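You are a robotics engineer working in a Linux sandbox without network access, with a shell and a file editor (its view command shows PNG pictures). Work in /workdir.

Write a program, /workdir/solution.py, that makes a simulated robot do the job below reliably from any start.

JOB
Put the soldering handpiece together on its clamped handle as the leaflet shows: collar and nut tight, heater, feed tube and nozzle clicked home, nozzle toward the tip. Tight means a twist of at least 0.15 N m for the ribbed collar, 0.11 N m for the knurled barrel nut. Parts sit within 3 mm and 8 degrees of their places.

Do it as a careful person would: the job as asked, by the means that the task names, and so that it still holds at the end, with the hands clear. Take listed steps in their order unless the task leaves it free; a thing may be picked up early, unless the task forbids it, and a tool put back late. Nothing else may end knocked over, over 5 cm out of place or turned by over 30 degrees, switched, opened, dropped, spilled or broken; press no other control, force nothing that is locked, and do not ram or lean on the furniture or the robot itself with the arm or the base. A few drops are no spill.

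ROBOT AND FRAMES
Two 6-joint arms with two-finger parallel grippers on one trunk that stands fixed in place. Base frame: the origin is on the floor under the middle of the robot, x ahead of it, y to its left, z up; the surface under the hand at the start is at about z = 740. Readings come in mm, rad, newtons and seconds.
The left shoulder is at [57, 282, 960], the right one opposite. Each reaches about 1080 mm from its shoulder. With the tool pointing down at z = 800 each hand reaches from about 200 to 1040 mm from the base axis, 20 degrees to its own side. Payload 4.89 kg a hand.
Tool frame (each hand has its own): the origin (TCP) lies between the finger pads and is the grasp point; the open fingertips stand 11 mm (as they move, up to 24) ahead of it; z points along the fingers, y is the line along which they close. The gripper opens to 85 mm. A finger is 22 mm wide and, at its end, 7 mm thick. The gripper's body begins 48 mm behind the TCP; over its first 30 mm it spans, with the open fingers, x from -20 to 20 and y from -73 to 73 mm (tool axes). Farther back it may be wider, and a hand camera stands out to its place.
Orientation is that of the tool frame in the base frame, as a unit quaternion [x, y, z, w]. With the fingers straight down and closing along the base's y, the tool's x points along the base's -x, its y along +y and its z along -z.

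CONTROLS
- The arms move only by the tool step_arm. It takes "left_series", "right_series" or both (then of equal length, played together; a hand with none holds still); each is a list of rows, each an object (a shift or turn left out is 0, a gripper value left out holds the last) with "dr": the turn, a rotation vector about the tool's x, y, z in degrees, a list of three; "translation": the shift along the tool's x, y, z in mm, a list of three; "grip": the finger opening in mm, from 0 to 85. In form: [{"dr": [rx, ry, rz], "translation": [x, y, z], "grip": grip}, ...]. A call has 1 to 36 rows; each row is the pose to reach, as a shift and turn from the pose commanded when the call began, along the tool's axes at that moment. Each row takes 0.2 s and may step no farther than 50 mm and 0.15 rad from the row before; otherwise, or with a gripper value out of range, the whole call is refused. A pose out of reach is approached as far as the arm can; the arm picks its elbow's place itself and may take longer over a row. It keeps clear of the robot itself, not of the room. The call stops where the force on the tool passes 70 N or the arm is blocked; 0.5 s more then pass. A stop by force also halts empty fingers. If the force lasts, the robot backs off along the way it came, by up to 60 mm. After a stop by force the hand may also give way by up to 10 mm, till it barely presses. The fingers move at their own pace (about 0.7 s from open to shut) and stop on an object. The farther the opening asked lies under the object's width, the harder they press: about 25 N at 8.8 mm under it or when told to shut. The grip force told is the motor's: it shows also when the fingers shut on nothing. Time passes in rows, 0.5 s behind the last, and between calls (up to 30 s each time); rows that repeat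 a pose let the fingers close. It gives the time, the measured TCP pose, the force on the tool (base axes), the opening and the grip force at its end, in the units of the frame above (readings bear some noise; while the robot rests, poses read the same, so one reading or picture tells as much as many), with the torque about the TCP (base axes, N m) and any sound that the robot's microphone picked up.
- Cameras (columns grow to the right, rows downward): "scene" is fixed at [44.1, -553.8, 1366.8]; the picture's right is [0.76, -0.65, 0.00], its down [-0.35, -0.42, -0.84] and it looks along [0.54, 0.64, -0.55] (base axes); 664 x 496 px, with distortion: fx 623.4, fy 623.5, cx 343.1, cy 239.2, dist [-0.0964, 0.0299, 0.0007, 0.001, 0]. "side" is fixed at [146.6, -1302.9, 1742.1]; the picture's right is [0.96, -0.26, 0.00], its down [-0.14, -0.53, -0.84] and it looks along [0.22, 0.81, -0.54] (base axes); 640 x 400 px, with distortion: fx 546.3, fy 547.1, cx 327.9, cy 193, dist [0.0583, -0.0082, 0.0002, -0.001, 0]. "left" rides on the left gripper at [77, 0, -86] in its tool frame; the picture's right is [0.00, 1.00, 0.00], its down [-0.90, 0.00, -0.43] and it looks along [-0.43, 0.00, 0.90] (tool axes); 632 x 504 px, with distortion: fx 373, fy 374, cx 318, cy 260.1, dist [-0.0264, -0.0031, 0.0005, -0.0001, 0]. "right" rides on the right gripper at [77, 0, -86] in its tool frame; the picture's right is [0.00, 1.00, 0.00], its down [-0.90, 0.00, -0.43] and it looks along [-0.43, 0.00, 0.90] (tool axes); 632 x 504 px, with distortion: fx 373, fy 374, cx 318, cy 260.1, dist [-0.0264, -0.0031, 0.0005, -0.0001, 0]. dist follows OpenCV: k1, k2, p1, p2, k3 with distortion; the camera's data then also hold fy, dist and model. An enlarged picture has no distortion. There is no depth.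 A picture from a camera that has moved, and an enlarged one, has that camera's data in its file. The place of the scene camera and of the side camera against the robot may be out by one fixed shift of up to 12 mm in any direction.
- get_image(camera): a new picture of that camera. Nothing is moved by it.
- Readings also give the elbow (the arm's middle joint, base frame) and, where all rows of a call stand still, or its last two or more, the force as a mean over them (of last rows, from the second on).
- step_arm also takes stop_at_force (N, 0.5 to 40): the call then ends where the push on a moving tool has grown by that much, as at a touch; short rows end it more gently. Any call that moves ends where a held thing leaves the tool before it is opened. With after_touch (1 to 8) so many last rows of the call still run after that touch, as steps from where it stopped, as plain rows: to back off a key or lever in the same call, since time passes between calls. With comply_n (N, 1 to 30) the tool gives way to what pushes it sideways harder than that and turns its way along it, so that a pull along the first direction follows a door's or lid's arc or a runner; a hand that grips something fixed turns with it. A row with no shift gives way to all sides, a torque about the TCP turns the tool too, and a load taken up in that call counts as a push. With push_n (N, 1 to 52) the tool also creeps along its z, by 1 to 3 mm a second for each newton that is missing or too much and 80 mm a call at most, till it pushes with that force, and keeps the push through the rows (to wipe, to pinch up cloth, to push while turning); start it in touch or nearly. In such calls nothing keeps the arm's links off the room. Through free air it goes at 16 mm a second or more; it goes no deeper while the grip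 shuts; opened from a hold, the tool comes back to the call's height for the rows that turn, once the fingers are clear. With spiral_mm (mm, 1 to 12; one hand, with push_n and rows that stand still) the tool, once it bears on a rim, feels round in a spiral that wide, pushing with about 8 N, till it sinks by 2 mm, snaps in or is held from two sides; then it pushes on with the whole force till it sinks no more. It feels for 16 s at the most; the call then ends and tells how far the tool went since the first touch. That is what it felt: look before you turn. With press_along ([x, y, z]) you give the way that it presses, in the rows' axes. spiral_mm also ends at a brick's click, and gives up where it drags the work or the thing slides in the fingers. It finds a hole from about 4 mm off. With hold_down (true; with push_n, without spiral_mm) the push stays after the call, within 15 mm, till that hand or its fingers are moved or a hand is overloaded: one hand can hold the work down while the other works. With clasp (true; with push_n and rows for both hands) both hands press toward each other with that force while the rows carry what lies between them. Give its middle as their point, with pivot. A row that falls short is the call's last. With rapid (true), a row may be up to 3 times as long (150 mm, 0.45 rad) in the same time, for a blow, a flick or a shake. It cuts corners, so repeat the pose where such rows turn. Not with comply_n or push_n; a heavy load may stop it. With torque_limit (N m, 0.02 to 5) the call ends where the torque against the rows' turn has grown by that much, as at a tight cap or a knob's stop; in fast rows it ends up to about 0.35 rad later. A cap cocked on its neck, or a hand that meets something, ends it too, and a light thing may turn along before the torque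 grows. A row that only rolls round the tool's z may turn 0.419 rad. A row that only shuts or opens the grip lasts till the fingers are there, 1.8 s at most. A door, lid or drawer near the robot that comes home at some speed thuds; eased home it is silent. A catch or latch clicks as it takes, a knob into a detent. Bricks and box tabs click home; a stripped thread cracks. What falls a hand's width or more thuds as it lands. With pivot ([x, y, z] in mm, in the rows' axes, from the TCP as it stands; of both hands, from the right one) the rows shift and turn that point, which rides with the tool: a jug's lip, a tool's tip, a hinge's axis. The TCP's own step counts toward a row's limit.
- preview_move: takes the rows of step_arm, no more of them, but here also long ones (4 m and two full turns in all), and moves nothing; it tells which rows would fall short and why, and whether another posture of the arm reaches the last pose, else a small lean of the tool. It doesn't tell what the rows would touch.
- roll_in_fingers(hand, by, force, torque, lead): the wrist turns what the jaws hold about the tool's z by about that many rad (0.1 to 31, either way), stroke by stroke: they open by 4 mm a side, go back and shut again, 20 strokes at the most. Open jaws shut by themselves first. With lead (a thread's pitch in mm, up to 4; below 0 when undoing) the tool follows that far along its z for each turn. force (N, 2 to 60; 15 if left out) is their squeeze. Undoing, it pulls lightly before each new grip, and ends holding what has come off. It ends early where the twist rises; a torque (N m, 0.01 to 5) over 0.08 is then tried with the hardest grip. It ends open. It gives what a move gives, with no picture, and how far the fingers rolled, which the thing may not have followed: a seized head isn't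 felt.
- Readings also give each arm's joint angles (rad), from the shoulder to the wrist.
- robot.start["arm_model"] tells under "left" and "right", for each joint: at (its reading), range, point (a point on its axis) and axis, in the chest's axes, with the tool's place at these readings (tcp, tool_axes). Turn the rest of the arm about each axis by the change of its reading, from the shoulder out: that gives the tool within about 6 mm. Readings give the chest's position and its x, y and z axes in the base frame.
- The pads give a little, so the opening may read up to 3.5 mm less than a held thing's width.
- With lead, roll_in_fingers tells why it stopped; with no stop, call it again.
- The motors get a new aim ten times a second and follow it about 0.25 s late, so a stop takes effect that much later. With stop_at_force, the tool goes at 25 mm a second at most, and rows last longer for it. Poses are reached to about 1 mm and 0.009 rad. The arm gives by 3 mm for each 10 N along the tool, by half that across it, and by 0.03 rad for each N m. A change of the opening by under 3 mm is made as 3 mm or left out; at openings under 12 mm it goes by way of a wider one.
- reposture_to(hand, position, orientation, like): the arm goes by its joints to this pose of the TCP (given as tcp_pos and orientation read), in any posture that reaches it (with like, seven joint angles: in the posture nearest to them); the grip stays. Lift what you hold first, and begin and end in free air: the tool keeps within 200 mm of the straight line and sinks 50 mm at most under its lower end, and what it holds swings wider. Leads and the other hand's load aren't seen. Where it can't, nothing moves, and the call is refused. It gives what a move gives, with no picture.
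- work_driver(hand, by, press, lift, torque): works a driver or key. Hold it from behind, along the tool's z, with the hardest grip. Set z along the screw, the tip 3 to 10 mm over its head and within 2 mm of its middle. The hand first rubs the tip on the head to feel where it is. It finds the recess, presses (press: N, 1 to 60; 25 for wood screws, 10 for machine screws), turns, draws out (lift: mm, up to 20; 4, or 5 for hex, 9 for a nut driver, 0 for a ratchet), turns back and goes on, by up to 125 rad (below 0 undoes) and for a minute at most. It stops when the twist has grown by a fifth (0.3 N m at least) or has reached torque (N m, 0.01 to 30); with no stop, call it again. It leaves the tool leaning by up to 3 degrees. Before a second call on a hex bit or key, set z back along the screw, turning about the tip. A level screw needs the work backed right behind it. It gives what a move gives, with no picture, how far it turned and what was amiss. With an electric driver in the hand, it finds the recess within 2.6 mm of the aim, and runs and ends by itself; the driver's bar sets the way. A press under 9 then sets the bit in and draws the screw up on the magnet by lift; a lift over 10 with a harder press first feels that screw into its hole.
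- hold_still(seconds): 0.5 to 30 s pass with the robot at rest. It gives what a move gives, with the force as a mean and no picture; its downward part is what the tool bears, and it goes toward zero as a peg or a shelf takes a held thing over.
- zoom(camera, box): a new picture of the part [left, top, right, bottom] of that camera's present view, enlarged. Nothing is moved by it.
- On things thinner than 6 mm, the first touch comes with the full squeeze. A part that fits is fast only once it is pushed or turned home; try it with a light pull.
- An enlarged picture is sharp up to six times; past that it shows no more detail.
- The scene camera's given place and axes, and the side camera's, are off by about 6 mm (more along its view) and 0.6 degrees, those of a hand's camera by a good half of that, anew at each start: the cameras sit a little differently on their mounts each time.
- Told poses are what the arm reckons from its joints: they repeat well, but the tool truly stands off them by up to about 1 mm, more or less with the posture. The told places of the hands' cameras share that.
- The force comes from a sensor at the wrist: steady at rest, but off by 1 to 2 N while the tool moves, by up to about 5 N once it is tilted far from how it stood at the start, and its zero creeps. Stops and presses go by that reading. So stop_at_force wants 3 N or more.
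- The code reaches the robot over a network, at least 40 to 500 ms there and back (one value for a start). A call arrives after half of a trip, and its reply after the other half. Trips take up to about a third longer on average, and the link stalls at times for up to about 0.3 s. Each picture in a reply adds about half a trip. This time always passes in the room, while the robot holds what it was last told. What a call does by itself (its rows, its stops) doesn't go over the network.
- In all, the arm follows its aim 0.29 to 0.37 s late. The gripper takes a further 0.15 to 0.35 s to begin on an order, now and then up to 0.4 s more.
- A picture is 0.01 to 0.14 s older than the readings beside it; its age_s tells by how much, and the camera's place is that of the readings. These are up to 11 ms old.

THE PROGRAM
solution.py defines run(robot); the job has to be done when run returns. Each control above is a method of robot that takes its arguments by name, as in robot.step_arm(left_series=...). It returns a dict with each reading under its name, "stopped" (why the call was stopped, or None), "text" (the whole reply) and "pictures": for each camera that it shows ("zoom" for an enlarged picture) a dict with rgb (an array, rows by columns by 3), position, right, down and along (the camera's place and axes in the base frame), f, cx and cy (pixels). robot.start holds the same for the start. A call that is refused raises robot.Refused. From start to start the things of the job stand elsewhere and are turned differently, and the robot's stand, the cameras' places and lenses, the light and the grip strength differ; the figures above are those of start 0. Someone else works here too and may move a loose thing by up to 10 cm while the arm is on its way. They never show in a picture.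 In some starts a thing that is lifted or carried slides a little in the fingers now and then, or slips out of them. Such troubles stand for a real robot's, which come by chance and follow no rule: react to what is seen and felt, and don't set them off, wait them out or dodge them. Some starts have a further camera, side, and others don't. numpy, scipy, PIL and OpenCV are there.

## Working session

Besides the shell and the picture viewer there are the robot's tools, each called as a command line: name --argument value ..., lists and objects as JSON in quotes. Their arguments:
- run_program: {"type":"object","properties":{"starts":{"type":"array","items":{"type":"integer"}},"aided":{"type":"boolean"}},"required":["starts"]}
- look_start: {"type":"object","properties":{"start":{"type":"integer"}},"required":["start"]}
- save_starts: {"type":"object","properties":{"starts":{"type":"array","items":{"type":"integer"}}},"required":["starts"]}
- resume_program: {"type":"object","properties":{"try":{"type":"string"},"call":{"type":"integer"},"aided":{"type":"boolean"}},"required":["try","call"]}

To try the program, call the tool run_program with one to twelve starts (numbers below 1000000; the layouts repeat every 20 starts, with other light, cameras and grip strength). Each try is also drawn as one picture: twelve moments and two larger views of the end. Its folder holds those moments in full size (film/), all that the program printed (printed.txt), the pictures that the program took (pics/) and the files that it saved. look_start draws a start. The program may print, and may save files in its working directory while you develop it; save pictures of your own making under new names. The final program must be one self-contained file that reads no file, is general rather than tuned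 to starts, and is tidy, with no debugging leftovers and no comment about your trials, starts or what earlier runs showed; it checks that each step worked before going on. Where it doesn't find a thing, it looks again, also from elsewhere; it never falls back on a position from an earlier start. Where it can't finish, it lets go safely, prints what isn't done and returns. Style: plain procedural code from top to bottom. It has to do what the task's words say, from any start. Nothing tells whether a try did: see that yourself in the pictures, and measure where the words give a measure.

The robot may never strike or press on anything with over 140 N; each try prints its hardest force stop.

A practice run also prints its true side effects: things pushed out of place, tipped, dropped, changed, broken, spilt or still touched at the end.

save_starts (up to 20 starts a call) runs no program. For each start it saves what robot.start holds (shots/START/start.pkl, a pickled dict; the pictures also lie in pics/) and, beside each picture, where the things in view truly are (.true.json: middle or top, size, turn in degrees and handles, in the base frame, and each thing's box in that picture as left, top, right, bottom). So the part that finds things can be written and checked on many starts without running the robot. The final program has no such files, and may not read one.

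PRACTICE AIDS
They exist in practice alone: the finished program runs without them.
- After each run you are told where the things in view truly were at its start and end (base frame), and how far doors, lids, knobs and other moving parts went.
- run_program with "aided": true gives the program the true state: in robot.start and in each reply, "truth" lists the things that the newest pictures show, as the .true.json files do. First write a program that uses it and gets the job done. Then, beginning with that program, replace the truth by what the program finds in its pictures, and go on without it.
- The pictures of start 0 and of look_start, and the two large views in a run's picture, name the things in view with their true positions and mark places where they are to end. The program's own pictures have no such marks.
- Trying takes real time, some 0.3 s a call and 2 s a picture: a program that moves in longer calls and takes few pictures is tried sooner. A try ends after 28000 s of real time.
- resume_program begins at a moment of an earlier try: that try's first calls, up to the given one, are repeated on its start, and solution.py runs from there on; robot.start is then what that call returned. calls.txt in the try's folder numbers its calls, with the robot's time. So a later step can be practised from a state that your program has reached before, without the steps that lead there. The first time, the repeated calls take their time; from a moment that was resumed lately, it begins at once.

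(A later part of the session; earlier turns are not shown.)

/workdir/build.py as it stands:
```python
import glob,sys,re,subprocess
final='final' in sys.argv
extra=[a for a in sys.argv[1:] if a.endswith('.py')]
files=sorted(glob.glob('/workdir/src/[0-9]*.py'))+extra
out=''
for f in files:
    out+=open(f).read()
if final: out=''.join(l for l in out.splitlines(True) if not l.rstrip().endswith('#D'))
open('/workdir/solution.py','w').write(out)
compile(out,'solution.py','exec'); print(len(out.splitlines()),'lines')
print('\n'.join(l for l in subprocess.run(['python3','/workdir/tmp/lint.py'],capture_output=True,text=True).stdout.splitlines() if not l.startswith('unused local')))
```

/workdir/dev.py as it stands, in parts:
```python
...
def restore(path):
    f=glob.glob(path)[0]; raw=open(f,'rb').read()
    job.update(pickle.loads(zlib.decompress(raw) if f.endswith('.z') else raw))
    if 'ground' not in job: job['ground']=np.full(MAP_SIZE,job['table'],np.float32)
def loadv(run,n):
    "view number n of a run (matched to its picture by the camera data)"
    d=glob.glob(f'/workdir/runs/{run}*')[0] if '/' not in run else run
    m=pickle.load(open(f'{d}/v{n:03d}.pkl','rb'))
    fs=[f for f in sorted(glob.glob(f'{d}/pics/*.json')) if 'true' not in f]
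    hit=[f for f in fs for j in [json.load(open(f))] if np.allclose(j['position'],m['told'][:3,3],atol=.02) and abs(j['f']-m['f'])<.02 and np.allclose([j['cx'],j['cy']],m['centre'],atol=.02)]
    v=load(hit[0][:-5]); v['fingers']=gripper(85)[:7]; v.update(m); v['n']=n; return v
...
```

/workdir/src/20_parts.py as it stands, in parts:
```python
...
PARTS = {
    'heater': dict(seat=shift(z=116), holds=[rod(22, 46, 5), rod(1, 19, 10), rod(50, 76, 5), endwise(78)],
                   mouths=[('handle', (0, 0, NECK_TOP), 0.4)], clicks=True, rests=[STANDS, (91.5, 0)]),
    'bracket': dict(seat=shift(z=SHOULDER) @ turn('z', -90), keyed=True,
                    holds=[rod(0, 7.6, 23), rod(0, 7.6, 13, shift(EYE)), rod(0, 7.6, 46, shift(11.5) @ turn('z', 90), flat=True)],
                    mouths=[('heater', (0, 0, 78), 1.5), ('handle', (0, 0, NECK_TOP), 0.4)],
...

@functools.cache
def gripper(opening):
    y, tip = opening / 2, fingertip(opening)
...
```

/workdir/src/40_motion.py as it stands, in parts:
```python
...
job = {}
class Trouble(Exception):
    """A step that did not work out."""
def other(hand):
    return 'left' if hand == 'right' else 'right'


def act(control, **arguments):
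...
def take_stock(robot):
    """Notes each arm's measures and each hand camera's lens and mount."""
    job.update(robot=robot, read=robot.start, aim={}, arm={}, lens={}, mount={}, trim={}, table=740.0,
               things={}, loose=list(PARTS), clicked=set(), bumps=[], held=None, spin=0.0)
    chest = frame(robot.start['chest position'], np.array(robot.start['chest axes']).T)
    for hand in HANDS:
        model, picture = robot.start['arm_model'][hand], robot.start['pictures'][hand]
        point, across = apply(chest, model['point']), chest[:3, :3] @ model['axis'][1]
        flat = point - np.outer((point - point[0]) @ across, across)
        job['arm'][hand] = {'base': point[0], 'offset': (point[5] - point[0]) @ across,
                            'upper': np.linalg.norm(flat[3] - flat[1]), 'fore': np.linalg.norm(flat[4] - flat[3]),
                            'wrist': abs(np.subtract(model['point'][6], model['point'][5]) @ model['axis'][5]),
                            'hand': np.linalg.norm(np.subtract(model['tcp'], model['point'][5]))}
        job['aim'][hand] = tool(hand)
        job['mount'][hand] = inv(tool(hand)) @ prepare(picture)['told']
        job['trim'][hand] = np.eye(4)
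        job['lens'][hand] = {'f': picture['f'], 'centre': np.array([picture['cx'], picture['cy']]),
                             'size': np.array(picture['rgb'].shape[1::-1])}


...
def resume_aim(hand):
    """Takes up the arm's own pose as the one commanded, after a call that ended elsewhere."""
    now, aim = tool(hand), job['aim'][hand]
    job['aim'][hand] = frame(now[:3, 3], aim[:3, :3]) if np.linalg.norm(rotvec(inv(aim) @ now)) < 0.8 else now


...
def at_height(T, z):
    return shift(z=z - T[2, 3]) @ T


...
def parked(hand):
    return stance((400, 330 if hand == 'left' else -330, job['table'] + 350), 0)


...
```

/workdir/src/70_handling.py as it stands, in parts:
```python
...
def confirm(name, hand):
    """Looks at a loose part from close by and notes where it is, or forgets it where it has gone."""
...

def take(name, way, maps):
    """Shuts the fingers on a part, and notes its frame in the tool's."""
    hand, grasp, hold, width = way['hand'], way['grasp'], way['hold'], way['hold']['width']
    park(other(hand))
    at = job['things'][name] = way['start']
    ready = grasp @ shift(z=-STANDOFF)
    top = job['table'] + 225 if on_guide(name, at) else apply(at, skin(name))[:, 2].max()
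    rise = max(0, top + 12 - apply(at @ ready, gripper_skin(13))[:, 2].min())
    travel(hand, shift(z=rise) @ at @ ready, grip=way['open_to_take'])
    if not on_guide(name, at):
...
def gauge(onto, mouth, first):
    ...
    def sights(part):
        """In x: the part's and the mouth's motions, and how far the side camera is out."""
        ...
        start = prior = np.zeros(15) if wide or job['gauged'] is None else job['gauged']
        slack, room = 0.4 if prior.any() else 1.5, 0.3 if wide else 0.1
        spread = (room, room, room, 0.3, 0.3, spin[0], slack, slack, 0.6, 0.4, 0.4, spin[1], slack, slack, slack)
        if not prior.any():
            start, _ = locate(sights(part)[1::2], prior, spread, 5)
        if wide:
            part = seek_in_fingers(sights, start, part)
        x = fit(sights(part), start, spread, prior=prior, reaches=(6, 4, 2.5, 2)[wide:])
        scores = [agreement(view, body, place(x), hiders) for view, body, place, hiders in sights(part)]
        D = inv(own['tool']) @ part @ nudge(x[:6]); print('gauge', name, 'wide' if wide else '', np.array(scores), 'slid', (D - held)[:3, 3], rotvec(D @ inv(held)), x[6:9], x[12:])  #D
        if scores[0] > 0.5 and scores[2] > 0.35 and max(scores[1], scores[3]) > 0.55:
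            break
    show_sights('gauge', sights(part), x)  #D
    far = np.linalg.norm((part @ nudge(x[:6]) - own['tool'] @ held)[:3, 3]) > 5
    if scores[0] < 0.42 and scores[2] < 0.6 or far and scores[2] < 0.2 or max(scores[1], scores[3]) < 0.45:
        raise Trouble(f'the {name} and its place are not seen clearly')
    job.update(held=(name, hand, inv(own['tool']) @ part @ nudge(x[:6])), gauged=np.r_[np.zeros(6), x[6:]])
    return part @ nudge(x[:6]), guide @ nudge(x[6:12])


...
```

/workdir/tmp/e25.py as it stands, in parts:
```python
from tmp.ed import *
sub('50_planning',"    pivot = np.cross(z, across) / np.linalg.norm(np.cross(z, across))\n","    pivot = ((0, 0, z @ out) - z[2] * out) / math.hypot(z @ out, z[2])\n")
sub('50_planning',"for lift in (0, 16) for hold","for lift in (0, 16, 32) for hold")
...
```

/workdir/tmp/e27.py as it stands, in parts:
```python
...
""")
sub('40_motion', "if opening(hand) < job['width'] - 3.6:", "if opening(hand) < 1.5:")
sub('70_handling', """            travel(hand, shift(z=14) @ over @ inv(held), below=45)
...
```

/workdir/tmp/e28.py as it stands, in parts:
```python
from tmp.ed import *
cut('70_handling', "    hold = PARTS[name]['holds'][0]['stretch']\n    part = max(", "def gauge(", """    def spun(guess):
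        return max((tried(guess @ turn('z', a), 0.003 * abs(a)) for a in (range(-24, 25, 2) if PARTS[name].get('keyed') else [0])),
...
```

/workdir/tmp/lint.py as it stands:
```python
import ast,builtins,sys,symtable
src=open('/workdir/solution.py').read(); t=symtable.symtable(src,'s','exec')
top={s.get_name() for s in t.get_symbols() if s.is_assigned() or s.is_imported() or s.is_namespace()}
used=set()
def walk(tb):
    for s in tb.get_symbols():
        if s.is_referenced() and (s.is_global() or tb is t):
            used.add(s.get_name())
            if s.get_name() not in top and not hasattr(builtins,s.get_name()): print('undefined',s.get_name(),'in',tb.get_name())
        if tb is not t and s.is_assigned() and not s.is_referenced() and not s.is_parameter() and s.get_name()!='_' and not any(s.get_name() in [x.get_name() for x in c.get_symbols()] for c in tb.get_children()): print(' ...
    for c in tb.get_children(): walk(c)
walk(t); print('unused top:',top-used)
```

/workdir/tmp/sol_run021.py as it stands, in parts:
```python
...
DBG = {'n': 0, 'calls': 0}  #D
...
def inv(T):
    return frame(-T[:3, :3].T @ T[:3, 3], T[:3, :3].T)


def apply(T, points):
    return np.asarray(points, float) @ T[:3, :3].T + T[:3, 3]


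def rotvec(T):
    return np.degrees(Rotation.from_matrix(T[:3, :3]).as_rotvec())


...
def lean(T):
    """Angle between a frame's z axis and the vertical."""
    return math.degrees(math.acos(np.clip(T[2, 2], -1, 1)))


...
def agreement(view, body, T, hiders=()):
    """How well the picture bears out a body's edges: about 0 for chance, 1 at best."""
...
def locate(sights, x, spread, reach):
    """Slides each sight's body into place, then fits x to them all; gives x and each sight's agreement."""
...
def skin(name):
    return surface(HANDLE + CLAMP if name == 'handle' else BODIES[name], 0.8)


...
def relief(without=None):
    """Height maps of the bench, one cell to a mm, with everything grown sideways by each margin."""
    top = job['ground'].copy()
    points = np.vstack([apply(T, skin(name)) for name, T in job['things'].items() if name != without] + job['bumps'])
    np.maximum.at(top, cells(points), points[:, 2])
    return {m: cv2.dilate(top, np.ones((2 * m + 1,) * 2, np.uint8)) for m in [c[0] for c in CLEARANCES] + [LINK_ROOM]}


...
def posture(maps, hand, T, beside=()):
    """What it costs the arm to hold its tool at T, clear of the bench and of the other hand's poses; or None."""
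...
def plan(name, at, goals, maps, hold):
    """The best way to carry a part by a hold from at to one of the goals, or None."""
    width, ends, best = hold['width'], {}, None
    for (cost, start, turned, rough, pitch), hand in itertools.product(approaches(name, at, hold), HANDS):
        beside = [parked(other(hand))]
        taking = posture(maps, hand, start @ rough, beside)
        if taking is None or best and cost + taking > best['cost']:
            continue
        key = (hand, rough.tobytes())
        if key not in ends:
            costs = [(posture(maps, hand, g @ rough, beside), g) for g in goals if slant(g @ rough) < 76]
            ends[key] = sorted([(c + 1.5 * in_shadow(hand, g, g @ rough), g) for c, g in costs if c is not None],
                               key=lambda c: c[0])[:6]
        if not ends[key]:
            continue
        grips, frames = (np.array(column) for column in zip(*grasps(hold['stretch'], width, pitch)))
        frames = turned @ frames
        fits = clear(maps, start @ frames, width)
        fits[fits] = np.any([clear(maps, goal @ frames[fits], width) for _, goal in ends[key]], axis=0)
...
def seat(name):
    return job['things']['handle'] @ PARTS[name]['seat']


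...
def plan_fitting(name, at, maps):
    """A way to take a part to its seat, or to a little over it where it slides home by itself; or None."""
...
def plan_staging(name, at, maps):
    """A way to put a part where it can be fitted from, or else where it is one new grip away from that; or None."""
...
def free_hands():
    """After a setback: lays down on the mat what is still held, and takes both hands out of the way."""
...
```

View /workdir/tmp/m.png

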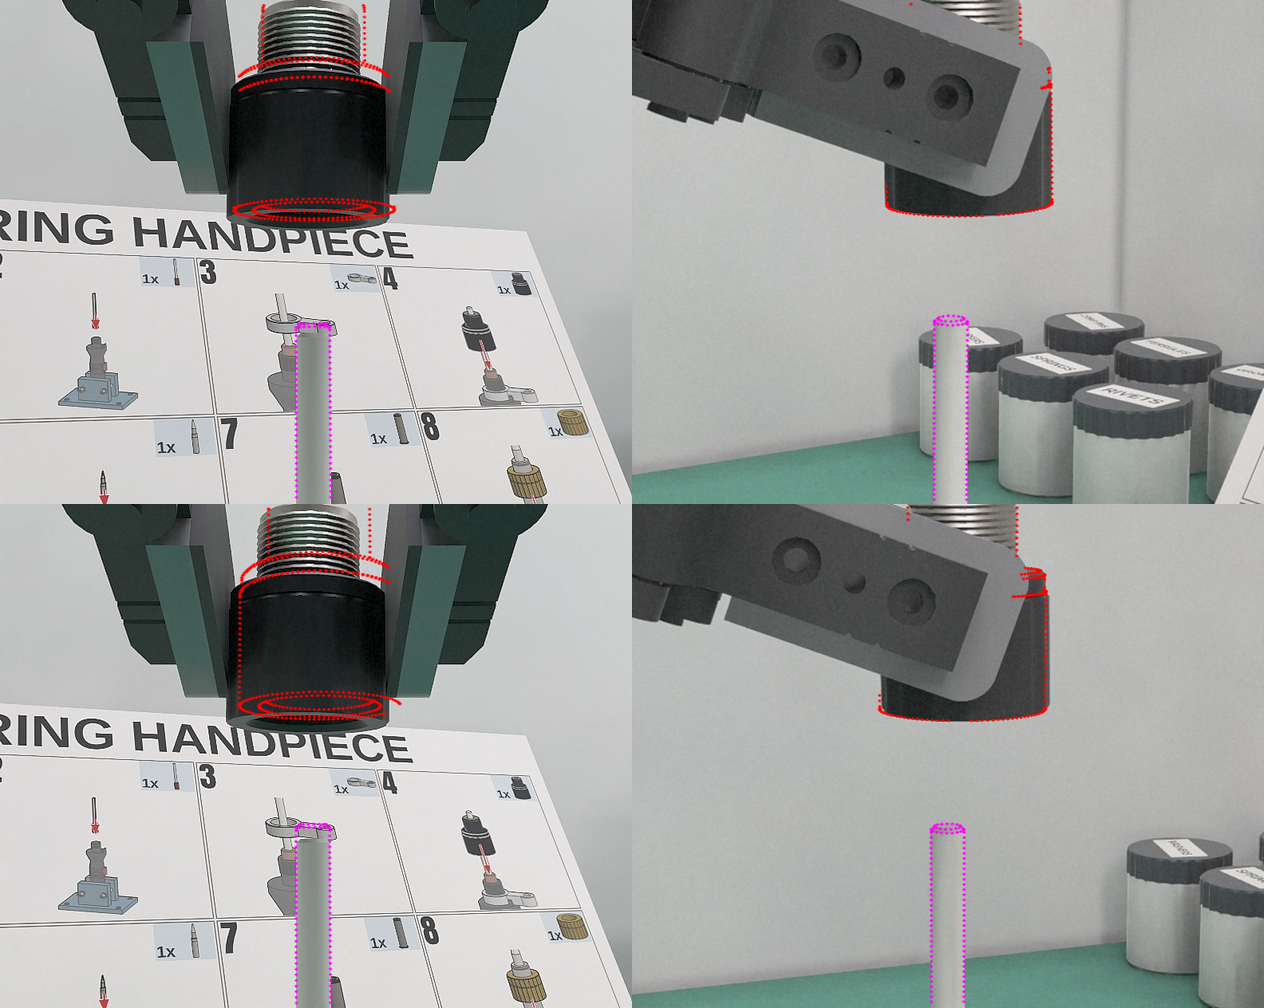

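```bash
cd /workdir && cat > tmp/e29.py <<'E'
from tmp.ed import *
sub('70_handling', """        scores = [agreement(view, body, place(x), hiders) for view, body, place, hiders in sights(part)]
        D =""", """        scores = [agreement(view, body, place(x), hiders) for view, body, place, hiders in sights(part)]
        if wide and min(scores) < 0.5:
            x, scores = max((x, scores), locate(sights(part), np.r_[x[:6], prior[6:]], (2, 2, 2) + spread[3:], 3.5), key=lambda f: sum(f[1]))
        D =""")
E
./py tmp/e29.py; cp tmp/gb tmp/ga
(./py tmp/g4.py 021 all first 76 77 78 79 80 81 > tmp/g_new_a.txt 2>&1 &) ; time ./py tmp/g4.py 021 all first 82 83 84 85 86 87 > tmp/g_new_b.txt 2>&1; sleep 20;  cat tmp/g_new_?.txt > tmp/gb; diff tmp/ga tmp/gb | grep '^[<>]' | sort -k2,3 -s | cut -c1-190
```

```text
< 77 372 gauge nozzle wide [0.64 0.77 0.43 0.71] slid [-0.5  -1.1  -0.07] [-0.32  0.13 -2.94] [-0.29 -1.39  0.39] [0.39 1.39 0.38] [130, 151, 84, 132]
> 77 372 gauge nozzle wide [0.66 0.77 0.45 0.7 ] slid [-0.26 -1.05 -0.45] [-0.66  0.12 -2.26] [-0.29 -1.39  0.38] [0.66 1.07 0.28] [133, 151, 84, 132]
< 78 255 gauge collar wide [0.18 0.85 0.75 0.71] slid [-1.59  0.03  2.26] [-0.02 -1.64  0.06] [0.31 0.8  1.25] [ 1.17 -1.26 -0.35] [185, 83, 99, 89]
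> 78 255 gauge collar wide [0.76 0.66 0.76 0.63] slid [-0.14  1.03  2.75] [-0.2  -1.12  0.51] [0.1  0.86 0.84] [ 0.96 -2.03  1.21] [231, 84, 99, 91]
< 78 264 gauge collar wide [0.21 0.7  0.61 0.81] slid [-2.46 -0.93  1.46] [-0.03 -0.15  0.07] [0.46 0.78 1.89] [ 1.24 -0.67 -1.31] [194, 83, 122, 85]
> 78 264 gauge collar wide [0.67 0.71 0.64 0.71] slid [-1.16  0.62  3.9 ] [ 0.07 -0.72 -0.2 ] [1.53 0.48 1.11] [-0.08 -1.07  0.57] [214, 83, 124, 87]
< 78 273 gauge collar wide [0.46 0.76 0.64 0.68] slid [-1.44  0.97  1.21] [-0.04  0.28  0.12] [0.78 0.69 1.33] [ 1.55 -1.05 -0.8 ] [208, 83, 32, 86]
> 78 273 gauge collar wide [0.7  0.65 0.72 0.6 ] slid [-0.19  1.    2.9 ] [-0.13 -0.42  0.36] [0.82 0.68 0.27] [ 1.61 -0.96  0.95] [231, 83, 35, 88]
< 78 499 gauge nozzle wide [0.78 0.85 0.46 0.64] slid [-0.53 -0.47 -0.12] [-0.19  0.23 -0.77] [ 1.33 -1.83  0.33] [-1.07  1.49 -0.74] [100, 177, 95, 122]
> 78 499 gauge nozzle wide [0.78 0.85 0.48 0.64] slid [-0.26 -0.43 -0.5 ] [-0.3   0.27 -0.84] [ 1.31 -1.77  0.48] [-1.96  1.96 -0.6 ] [99, 177, 93, 122]
< 80 377 gauge nozzle wide [0.67 0.82 0.31 0.73] slid [-0.58 -0.86 -0.12] [-0.25  0.29 -0.3 ] [-0.1  -1.15  0.55] [ 0.11  1.92 -0.52] [150, 149, 90, 128]
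> 80 377 gauge nozzle wide [0.68 0.82 0.33 0.74] slid [-0.4  -0.81 -0.32] [-0.45  0.4  -0.28] [-0.1  -1.1   0.61] [-0.31  2.32 -0.42] [150, 149, 88, 128]
< 81 268 gauge nut wide [ 0.71  0.53 -0.03  0.73] slid [ 2.39 -0.92  1.39] [-0.04 -0.1   0.01] [-1.26 -2.06 -0.66] [2.18 3.23 0.34] [151, 71, 92, 73]
> 81 268 gauge nut wide [0.71 0.71 0.64 0.66] slid [ 2.43 -0.91  1.31] [-0.02 -0.4   0.  ] [ 0.22 -1.23  0.18] [ 1.55  2.01 -0.94] [151, 53, 97, 73]
< 86 129 gauge bracket wide [0.71 0.27 0.54 0.75] slid [-1.41 -0.56 -1.12] [ 0.19  3.99 -0.12] [0.33 0.56 0.15] [ 1.47  1.11 -1.09] [268, 82, 222, 81]
> 86 129 gauge bracket wide [0.75 0.42 0.6  0.74] slid [-1.1  -0.57 -1.5 ] [-0.47  3.99  0.52] [0.24 0.38 0.48] [-1.68 -1.59 -0.48] [278, 75, 234, 81]
< 86 606 gauge nozzle wide [ 0.76  0.74 -0.03  0.69] slid [ 0.32 -0.66 -1.  ] [ 0.16  0.08 -0.24] [-0.76 -1.37  0.7 ] [ 0.25  2.49 -0.46] [131, 174, 69, 126]
> 86 606 gauge nozzle wide [0.77 0.73 0.44 0.7 ] slid [-0.39 -0.71  0.  ] [ 0.29  0.19 -0.23] [-0.73 -1.38  0.52] [ 0.65  1.9  -0.45] [133, 173, 70, 126]
real	1m53.121s
user	1m51.500s
sys	0m0.817s
```

```bash
cd /workdir && cat > tmp/e30.py <<'E'
from tmp.ed import *
sub('50_planning', '''@functools.cache
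def grasps(''', '''def visit(maps, hand, T):
    """What it costs an arm to come down to T from above while the other one is parked; or None."""
    beside = [parked(other(hand))]
    cost = posture(maps, hand, T, beside)
    return None if cost is None or posture(maps, hand, at_height(T, job['table'] + 300), beside) is None else cost


@functools.cache
def grasps(''')
sub('50_planning', '''        beside = [parked(other(hand))]
        taking = posture(maps, hand, start @ rough, beside)
''', '''        cost, taking = cost + job['failures'].count(hand), visit(maps, hand, start @ rough)
''')
sub('50_planning', "posture(maps, hand, g @ rough, beside), g)", "visit(maps, hand, g @ rough), g)")
sub('40_motion', "bumps=[], held=None", "bumps=[], failures=[], held=None")
sub('90_main', '''    take(name, way, maps)
''', '''    job['hand'] = hand
    take(name, way, maps)
''')
E
cat > tmp/c5.py <<'E'
exec(open('/workdir/dev.py').read())
import sys,io,contextlib
show_sights=lambda *a:None
for d in sorted(glob.glob('runs/021_start*')):
    restore(d+'/s*_done_bracket*'); at=job['things']['collar']
    n0=int(glob.glob(d+'/s*_done_bracket*')[0].split('/')[-1][1:4])
    n=min(int(f[-12:-9]) for f in glob.glob(d+'/d*_pick.jpg') if int(f[-12:-9])>n0)
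    v=loadv(d,n); look=lambda *a:v
    print(d[-2:],'tilt %.1f z %.1f'%(lean(at),apply(at,skin('collar'))[:,2].min()-job['table']),end=' ')
    try: confirm('collar','left')
    except Trouble as t: print(t)
E
./py tmp/c5.py; grep -h "^confirm" runs/021*/log.txt | awk '$3<0.62 && $2!="collar"'
```

```text
76 tilt 109.2 z -0.2 confirm collar 0.76 [ 1.78 -0.17 -0.31]
77 tilt 109.4 z -0.2 confirm collar 0.68 [ 0.55 -0.02  0.21]
78 tilt 109.5 z -0.2 confirm collar 0.79 [ 1.01 -0.35 -0.17]
79 tilt 109.7 z -0.2 confirm collar 0.79 [0.96 0.01 0.19]
80 tilt 109.8 z -0.2 confirm collar 0.84 [-0.44 -0.24 -0.17]
81 tilt 109.2 z -0.2 confirm collar 0.80 [ 0.21  0.12 -0.18]
82 tilt 109.4 z -0.2 confirm collar 0.76 [ 1.27  0.42 -0.01]
83 tilt 110.0 z -0.2 confirm collar 0.79 [-1.08 -0.64 -0.18]
84 tilt 110.5 z -0.2 confirm collar 0.60 [-1.55 -0.48  0.08]
85 tilt 108.8 z -0.3 confirm collar 0.61 [-0.91  1.05  0.76]
86 tilt 109.3 z -0.2 confirm collar 0.60 [ 2.4   1.03 -0.18]
87 tilt 109.1 z -0.2 confirm collar 0.79 [0.63 0.4  0.46]
confirm bracket -0.02 [-0.14 -0.14 21.01]
confirm nozzle 0.61 [ 0.97 -0.09 -0.09]
confirm heater 0.36 [ 8.43  8.81 -0.  ]
confirm tip 0.58 [-0.28  0.22 -0.  ]
confirm tip 0.59 [ 0.55 -0.56 -0.02]
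```

```bash
cd /workdir && cat >> tmp/e30.py <<'E'
sub('40_motion', "failures=[], held=None", "failures=[], worker=None, held=None")
sub('90_main', "    job['hand'] = hand\n", "")
sub('90_main', "    hand, goal = way['hand'], way['goal']\n", "    hand, goal, job['worker'] = way['hand'], way['goal'], way['hand']\n")
sub('90_main', """    idle = 0
""", """    idle, job['failures'] = 0, []
""")
sub('90_main', """            print(f'Setback: {trouble}.')
            free_hands()
""", """            print(f'Setback: {trouble}.')
            if job['held'] or name in job['things']:
                job['failures'].append(job['worker'])
            free_hands()
""")
sub('70_handling', "    if score < 0.5:\n        del job", "    if score < 0.45:\n        del job")
E
./py tmp/e30.py && python3 build.py && cat > tmp/p7.py <<'E'
exec(open('/workdir/dev.py').read())
import time
for d in sorted(glob.glob('runs/021_start*')):
    restore(d+'/s*_surveyed*'); job['failures']=[]; out=[]; t=time.time()
    for name in PARTS:
        at,maps=job['things'][name],relief(name)
        w=plan_fitting(name,at,maps); k='' if w else '*'
        w=w or plan_staging(name,at,maps)
        out.append(f"{name[:4]}{k} {w['hand'][0]}{w['cost']:.1f}" if w else name+' NONE')
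        job['things'][name]=seat(name); job['loose'].remove(name)
    print(d[-2:],' '.join(out),'%.0fs'%(time.time()-t),flush=True)
E
./py tmp/p7.py; for s in 76 77 78 79 80 81 82 83 84 85 86 87; do echo -n "$s "; grep "^way" runs/021_start$s/log.txt | awk '{printf "%s%s %s%s ", substr($2,1,4), ($3=="stage"?"*":""), substr($4,1,1), $5}' | cut -c1-150; done
```

```text
1857 lines
unused top: {'run'}
76 heat l0.0 brac l3.1 coll r2.7 spac l0.4 tip l0.1 barr l0.1 nut l0.7 tube r0.5 nozz l1.1 17s
77 heat l0.0 brac l3.6 coll r2.7 spac l0.3 tip l0.2 barr r0.2 nut l0.6 tube r0.6 nozz r0.9 15s
78 heat l0.1 brac r3.1 coll* r2.9 spac l0.3 tip l0.2 barr l0.3 nut r1.3 tube r0.8 nozz r2.2 19s
79 heat l0.3 brac l2.7 coll l3.4 spac r1.0 tip l0.3 barr l0.3 nut l1.0 tube r0.7 nozz r1.4 16s
80 heat l0.0 brac l3.0 coll* r3.3 spac r0.2 tip l0.1 barr l0.2 nut l0.6 tube r0.6 nozz r0.9 21s
81 heat l0.0 brac r3.4 coll r3.2 spac l0.4 tip l0.2 barr l0.3 nut r1.8 tube r0.6 nozz r1.1 16s
82 heat l0.0 brac r3.1 coll l2.8 spac l0.2 tip l0.1 barr l0.3 nut l0.7 tube r0.6 nozz r0.9 16s
83 heat l0.0 brac r2.5 coll r3.4 spac l0.3 tip l0.1 barr l0.1 nut r1.1 tube r0.5 nozz l0.8 16s
84 heat l0.0 brac l3.3 coll* l2.6 spac l0.5 tip l0.1 barr l0.1 nut l2.7 tube r0.6 nozz r0.9 19s
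85 heat l0.0 brac r2.9 coll* l5.0 spac l0.3 tip l0.3 barr l0.3 nut r0.8 tube r0.7 nozz r1.4 20s
86 heat l0.0 brac l3.2 coll l2.6 spac l0.2 tip l0.1 barr l0.2 nut r0.6 tube r0.6 nozz r0.9 16s
87 heat l0.0 brac* r1.0 coll r7.8 spac l0.3 tip l0.2 barr l0.2 nut l0.8 tube r0.6 nozz r0.9 63s
76 heat l0.0 brac l3.1 coll r2.7 spac l0.4 tip l0.1 barr l0.1 nut l0.7 tube r0.5 nozz l1.1 
77 heat l0.0 brac l3.6 coll r2.7 spac l0.3 tip l0.2 barr r0.2 nut l0.6 tube r0.6 nozz r0.9 
78 heat l0.1 brac r3.1 brac l3.5 coll* r2.9 coll l2.8 coll l2.8 spac l0.3 tip l0.2 barr l0.3 nut r1.3 tube r0.8 nozz r2.2 
79 heat l0.3 heat l0.1 heat l4.9 brac l2.7 coll l3.4 spac r1.0 tip l0.3 barr l0.3 barr l0.3 barr l0.3 barr l0.3 barr l0.3 barr l0.3 barr l0.3 barr l0.3 b
80 heat l0.0 brac l3.0 coll* r3.3 coll l2.7 spac r0.2 tip l0.1 barr l0.2 nut l0.6 tube r0.6 nozz r0.9 
81 heat l0.0 brac r3.4 coll r3.2 spac l0.4 tip l0.2 barr l0.3 nut r1.8 tube r0.6 nozz r1.1 
82 heat l0.0 brac r3.1 coll l2.8 spac l0.2 tip l0.1 barr l0.3 nut l0.7 tube r0.6 nozz r0.9 
83 heat l0.0 brac r2.5 coll r3.4 spac l0.3 tip l0.1 barr l0.1 nut r1.1 tube r0.5 nozz l0.8 
84 heat l0.0 brac l3.3 coll* l2.6 coll* l2.6 coll* l2.6 coll l2.7 spac l0.5 tip l0.1 barr l0.1 nut l2.7 tube r0.6 tube r2.6 nozz r0.9 
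85 heat l0.0 brac r2.9 brac r2.9 coll* l5.1 coll* l5.0 coll l2.8 coll l2.7 coll l2.7 spac l0.3 tip l0.3 barr l0.3 nut l0.8 nut l0.8 nut l0.8 nut l0.8 
86 heat l0.0 brac l3.2 coll l2.6 coll l2.7 spac l0.2 tip l0.1 tip* l2.2 tip l3.0 barr l0.2 barr l0.2 nut r0.6 tube r0.6 nozz r0.9 
87 heat l0.0 brac* r1.0 brac r2.7 coll r7.8 spac l0.3 tip l0.2 barr l0.2 nut l0.8 tube r0.6 nozz r0.9 
```

```bash
cd /workdir && cat > tmp/x6.py <<'E'


TRUE = {'heater': 'ceramic heater', 'bracket': 'feed bracket', 'collar': 'ribbed collar', 'spacer': 'brass spacer', 'tip': 'soldering tip',
        'barrel': 'steel barrel', 'nut': 'knurled barrel nut', 'tube': 'feed tube', 'nozzle': 'bent nozzle'}
TRUTH, DROP = {}, set()
old_trace, old_play, old_run, old_retrace = trace, play, run, retrace
def trace(control, arguments, reply):
    for t in reply.get('truth') or []:
        TRUTH[t['name']] = t
    old_trace(control, arguments, reply)
    if reply.get('time_s', 0) > 3300 and not DBG.get('over'):
        DBG['over'] = True
        raise TimeoutError


def retrace(name):
    try:
        old_retrace(name)
    finally:
        t = TRUTH.get(TRUE[name], {})
        print('truth', name, t.get('centre'), t.get('tilt'), t.get('yaw'))


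def play(hand, poses, grip=None, **options):
    if job['held'] and job['held'][0] in DROP and not options and len(poses) > 10:
        name = job['held'][0]
        DROP.remove(name)
        k = int(DBG['rng'].integers(0, min(len(poses), 18) - 1))
        steps = [inv(job['aim'][hand]) @ T for T in poses[:k + 4]]
        rows = [{'translation': D[:3, 3].tolist(), 'dr': rotvec(D).tolist()} for D in steps]
        rows[k]['grip'] = job['width'] + 10
        job['held'] = None
        act('step_arm', **{hand + '_series': rows})
        resume_aim(hand)
        print('dropped', name, k, len(poses), poses[k][:3, 3])
        raise Trouble(f'the {name} was let go for practice')
    return old_play(hand, poses, grip, **options)


def run(robot):
    rng = DBG['rng'] = np.random.default_rng(int(abs(robot.start['left_tcp_pos'][0] * 1000 + robot.start['right_tcp_pos'][1] * 77 + robot.start['pictures']['left']['f'] * 1e4)))
    DROP.update(name for name in PARTS if rng.random() < (0.75 if name in ('bracket', 'nozzle') else 0.45))
    try:
        old_run(robot)
    except TimeoutError:
        print('Giving up: out of practice time.')
E
python3 build.py tmp/x6.py; rm -rf tmp/src_run023; cp -r src tmp/src_run023
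```

```text
1903 lines
unused top: set()
```

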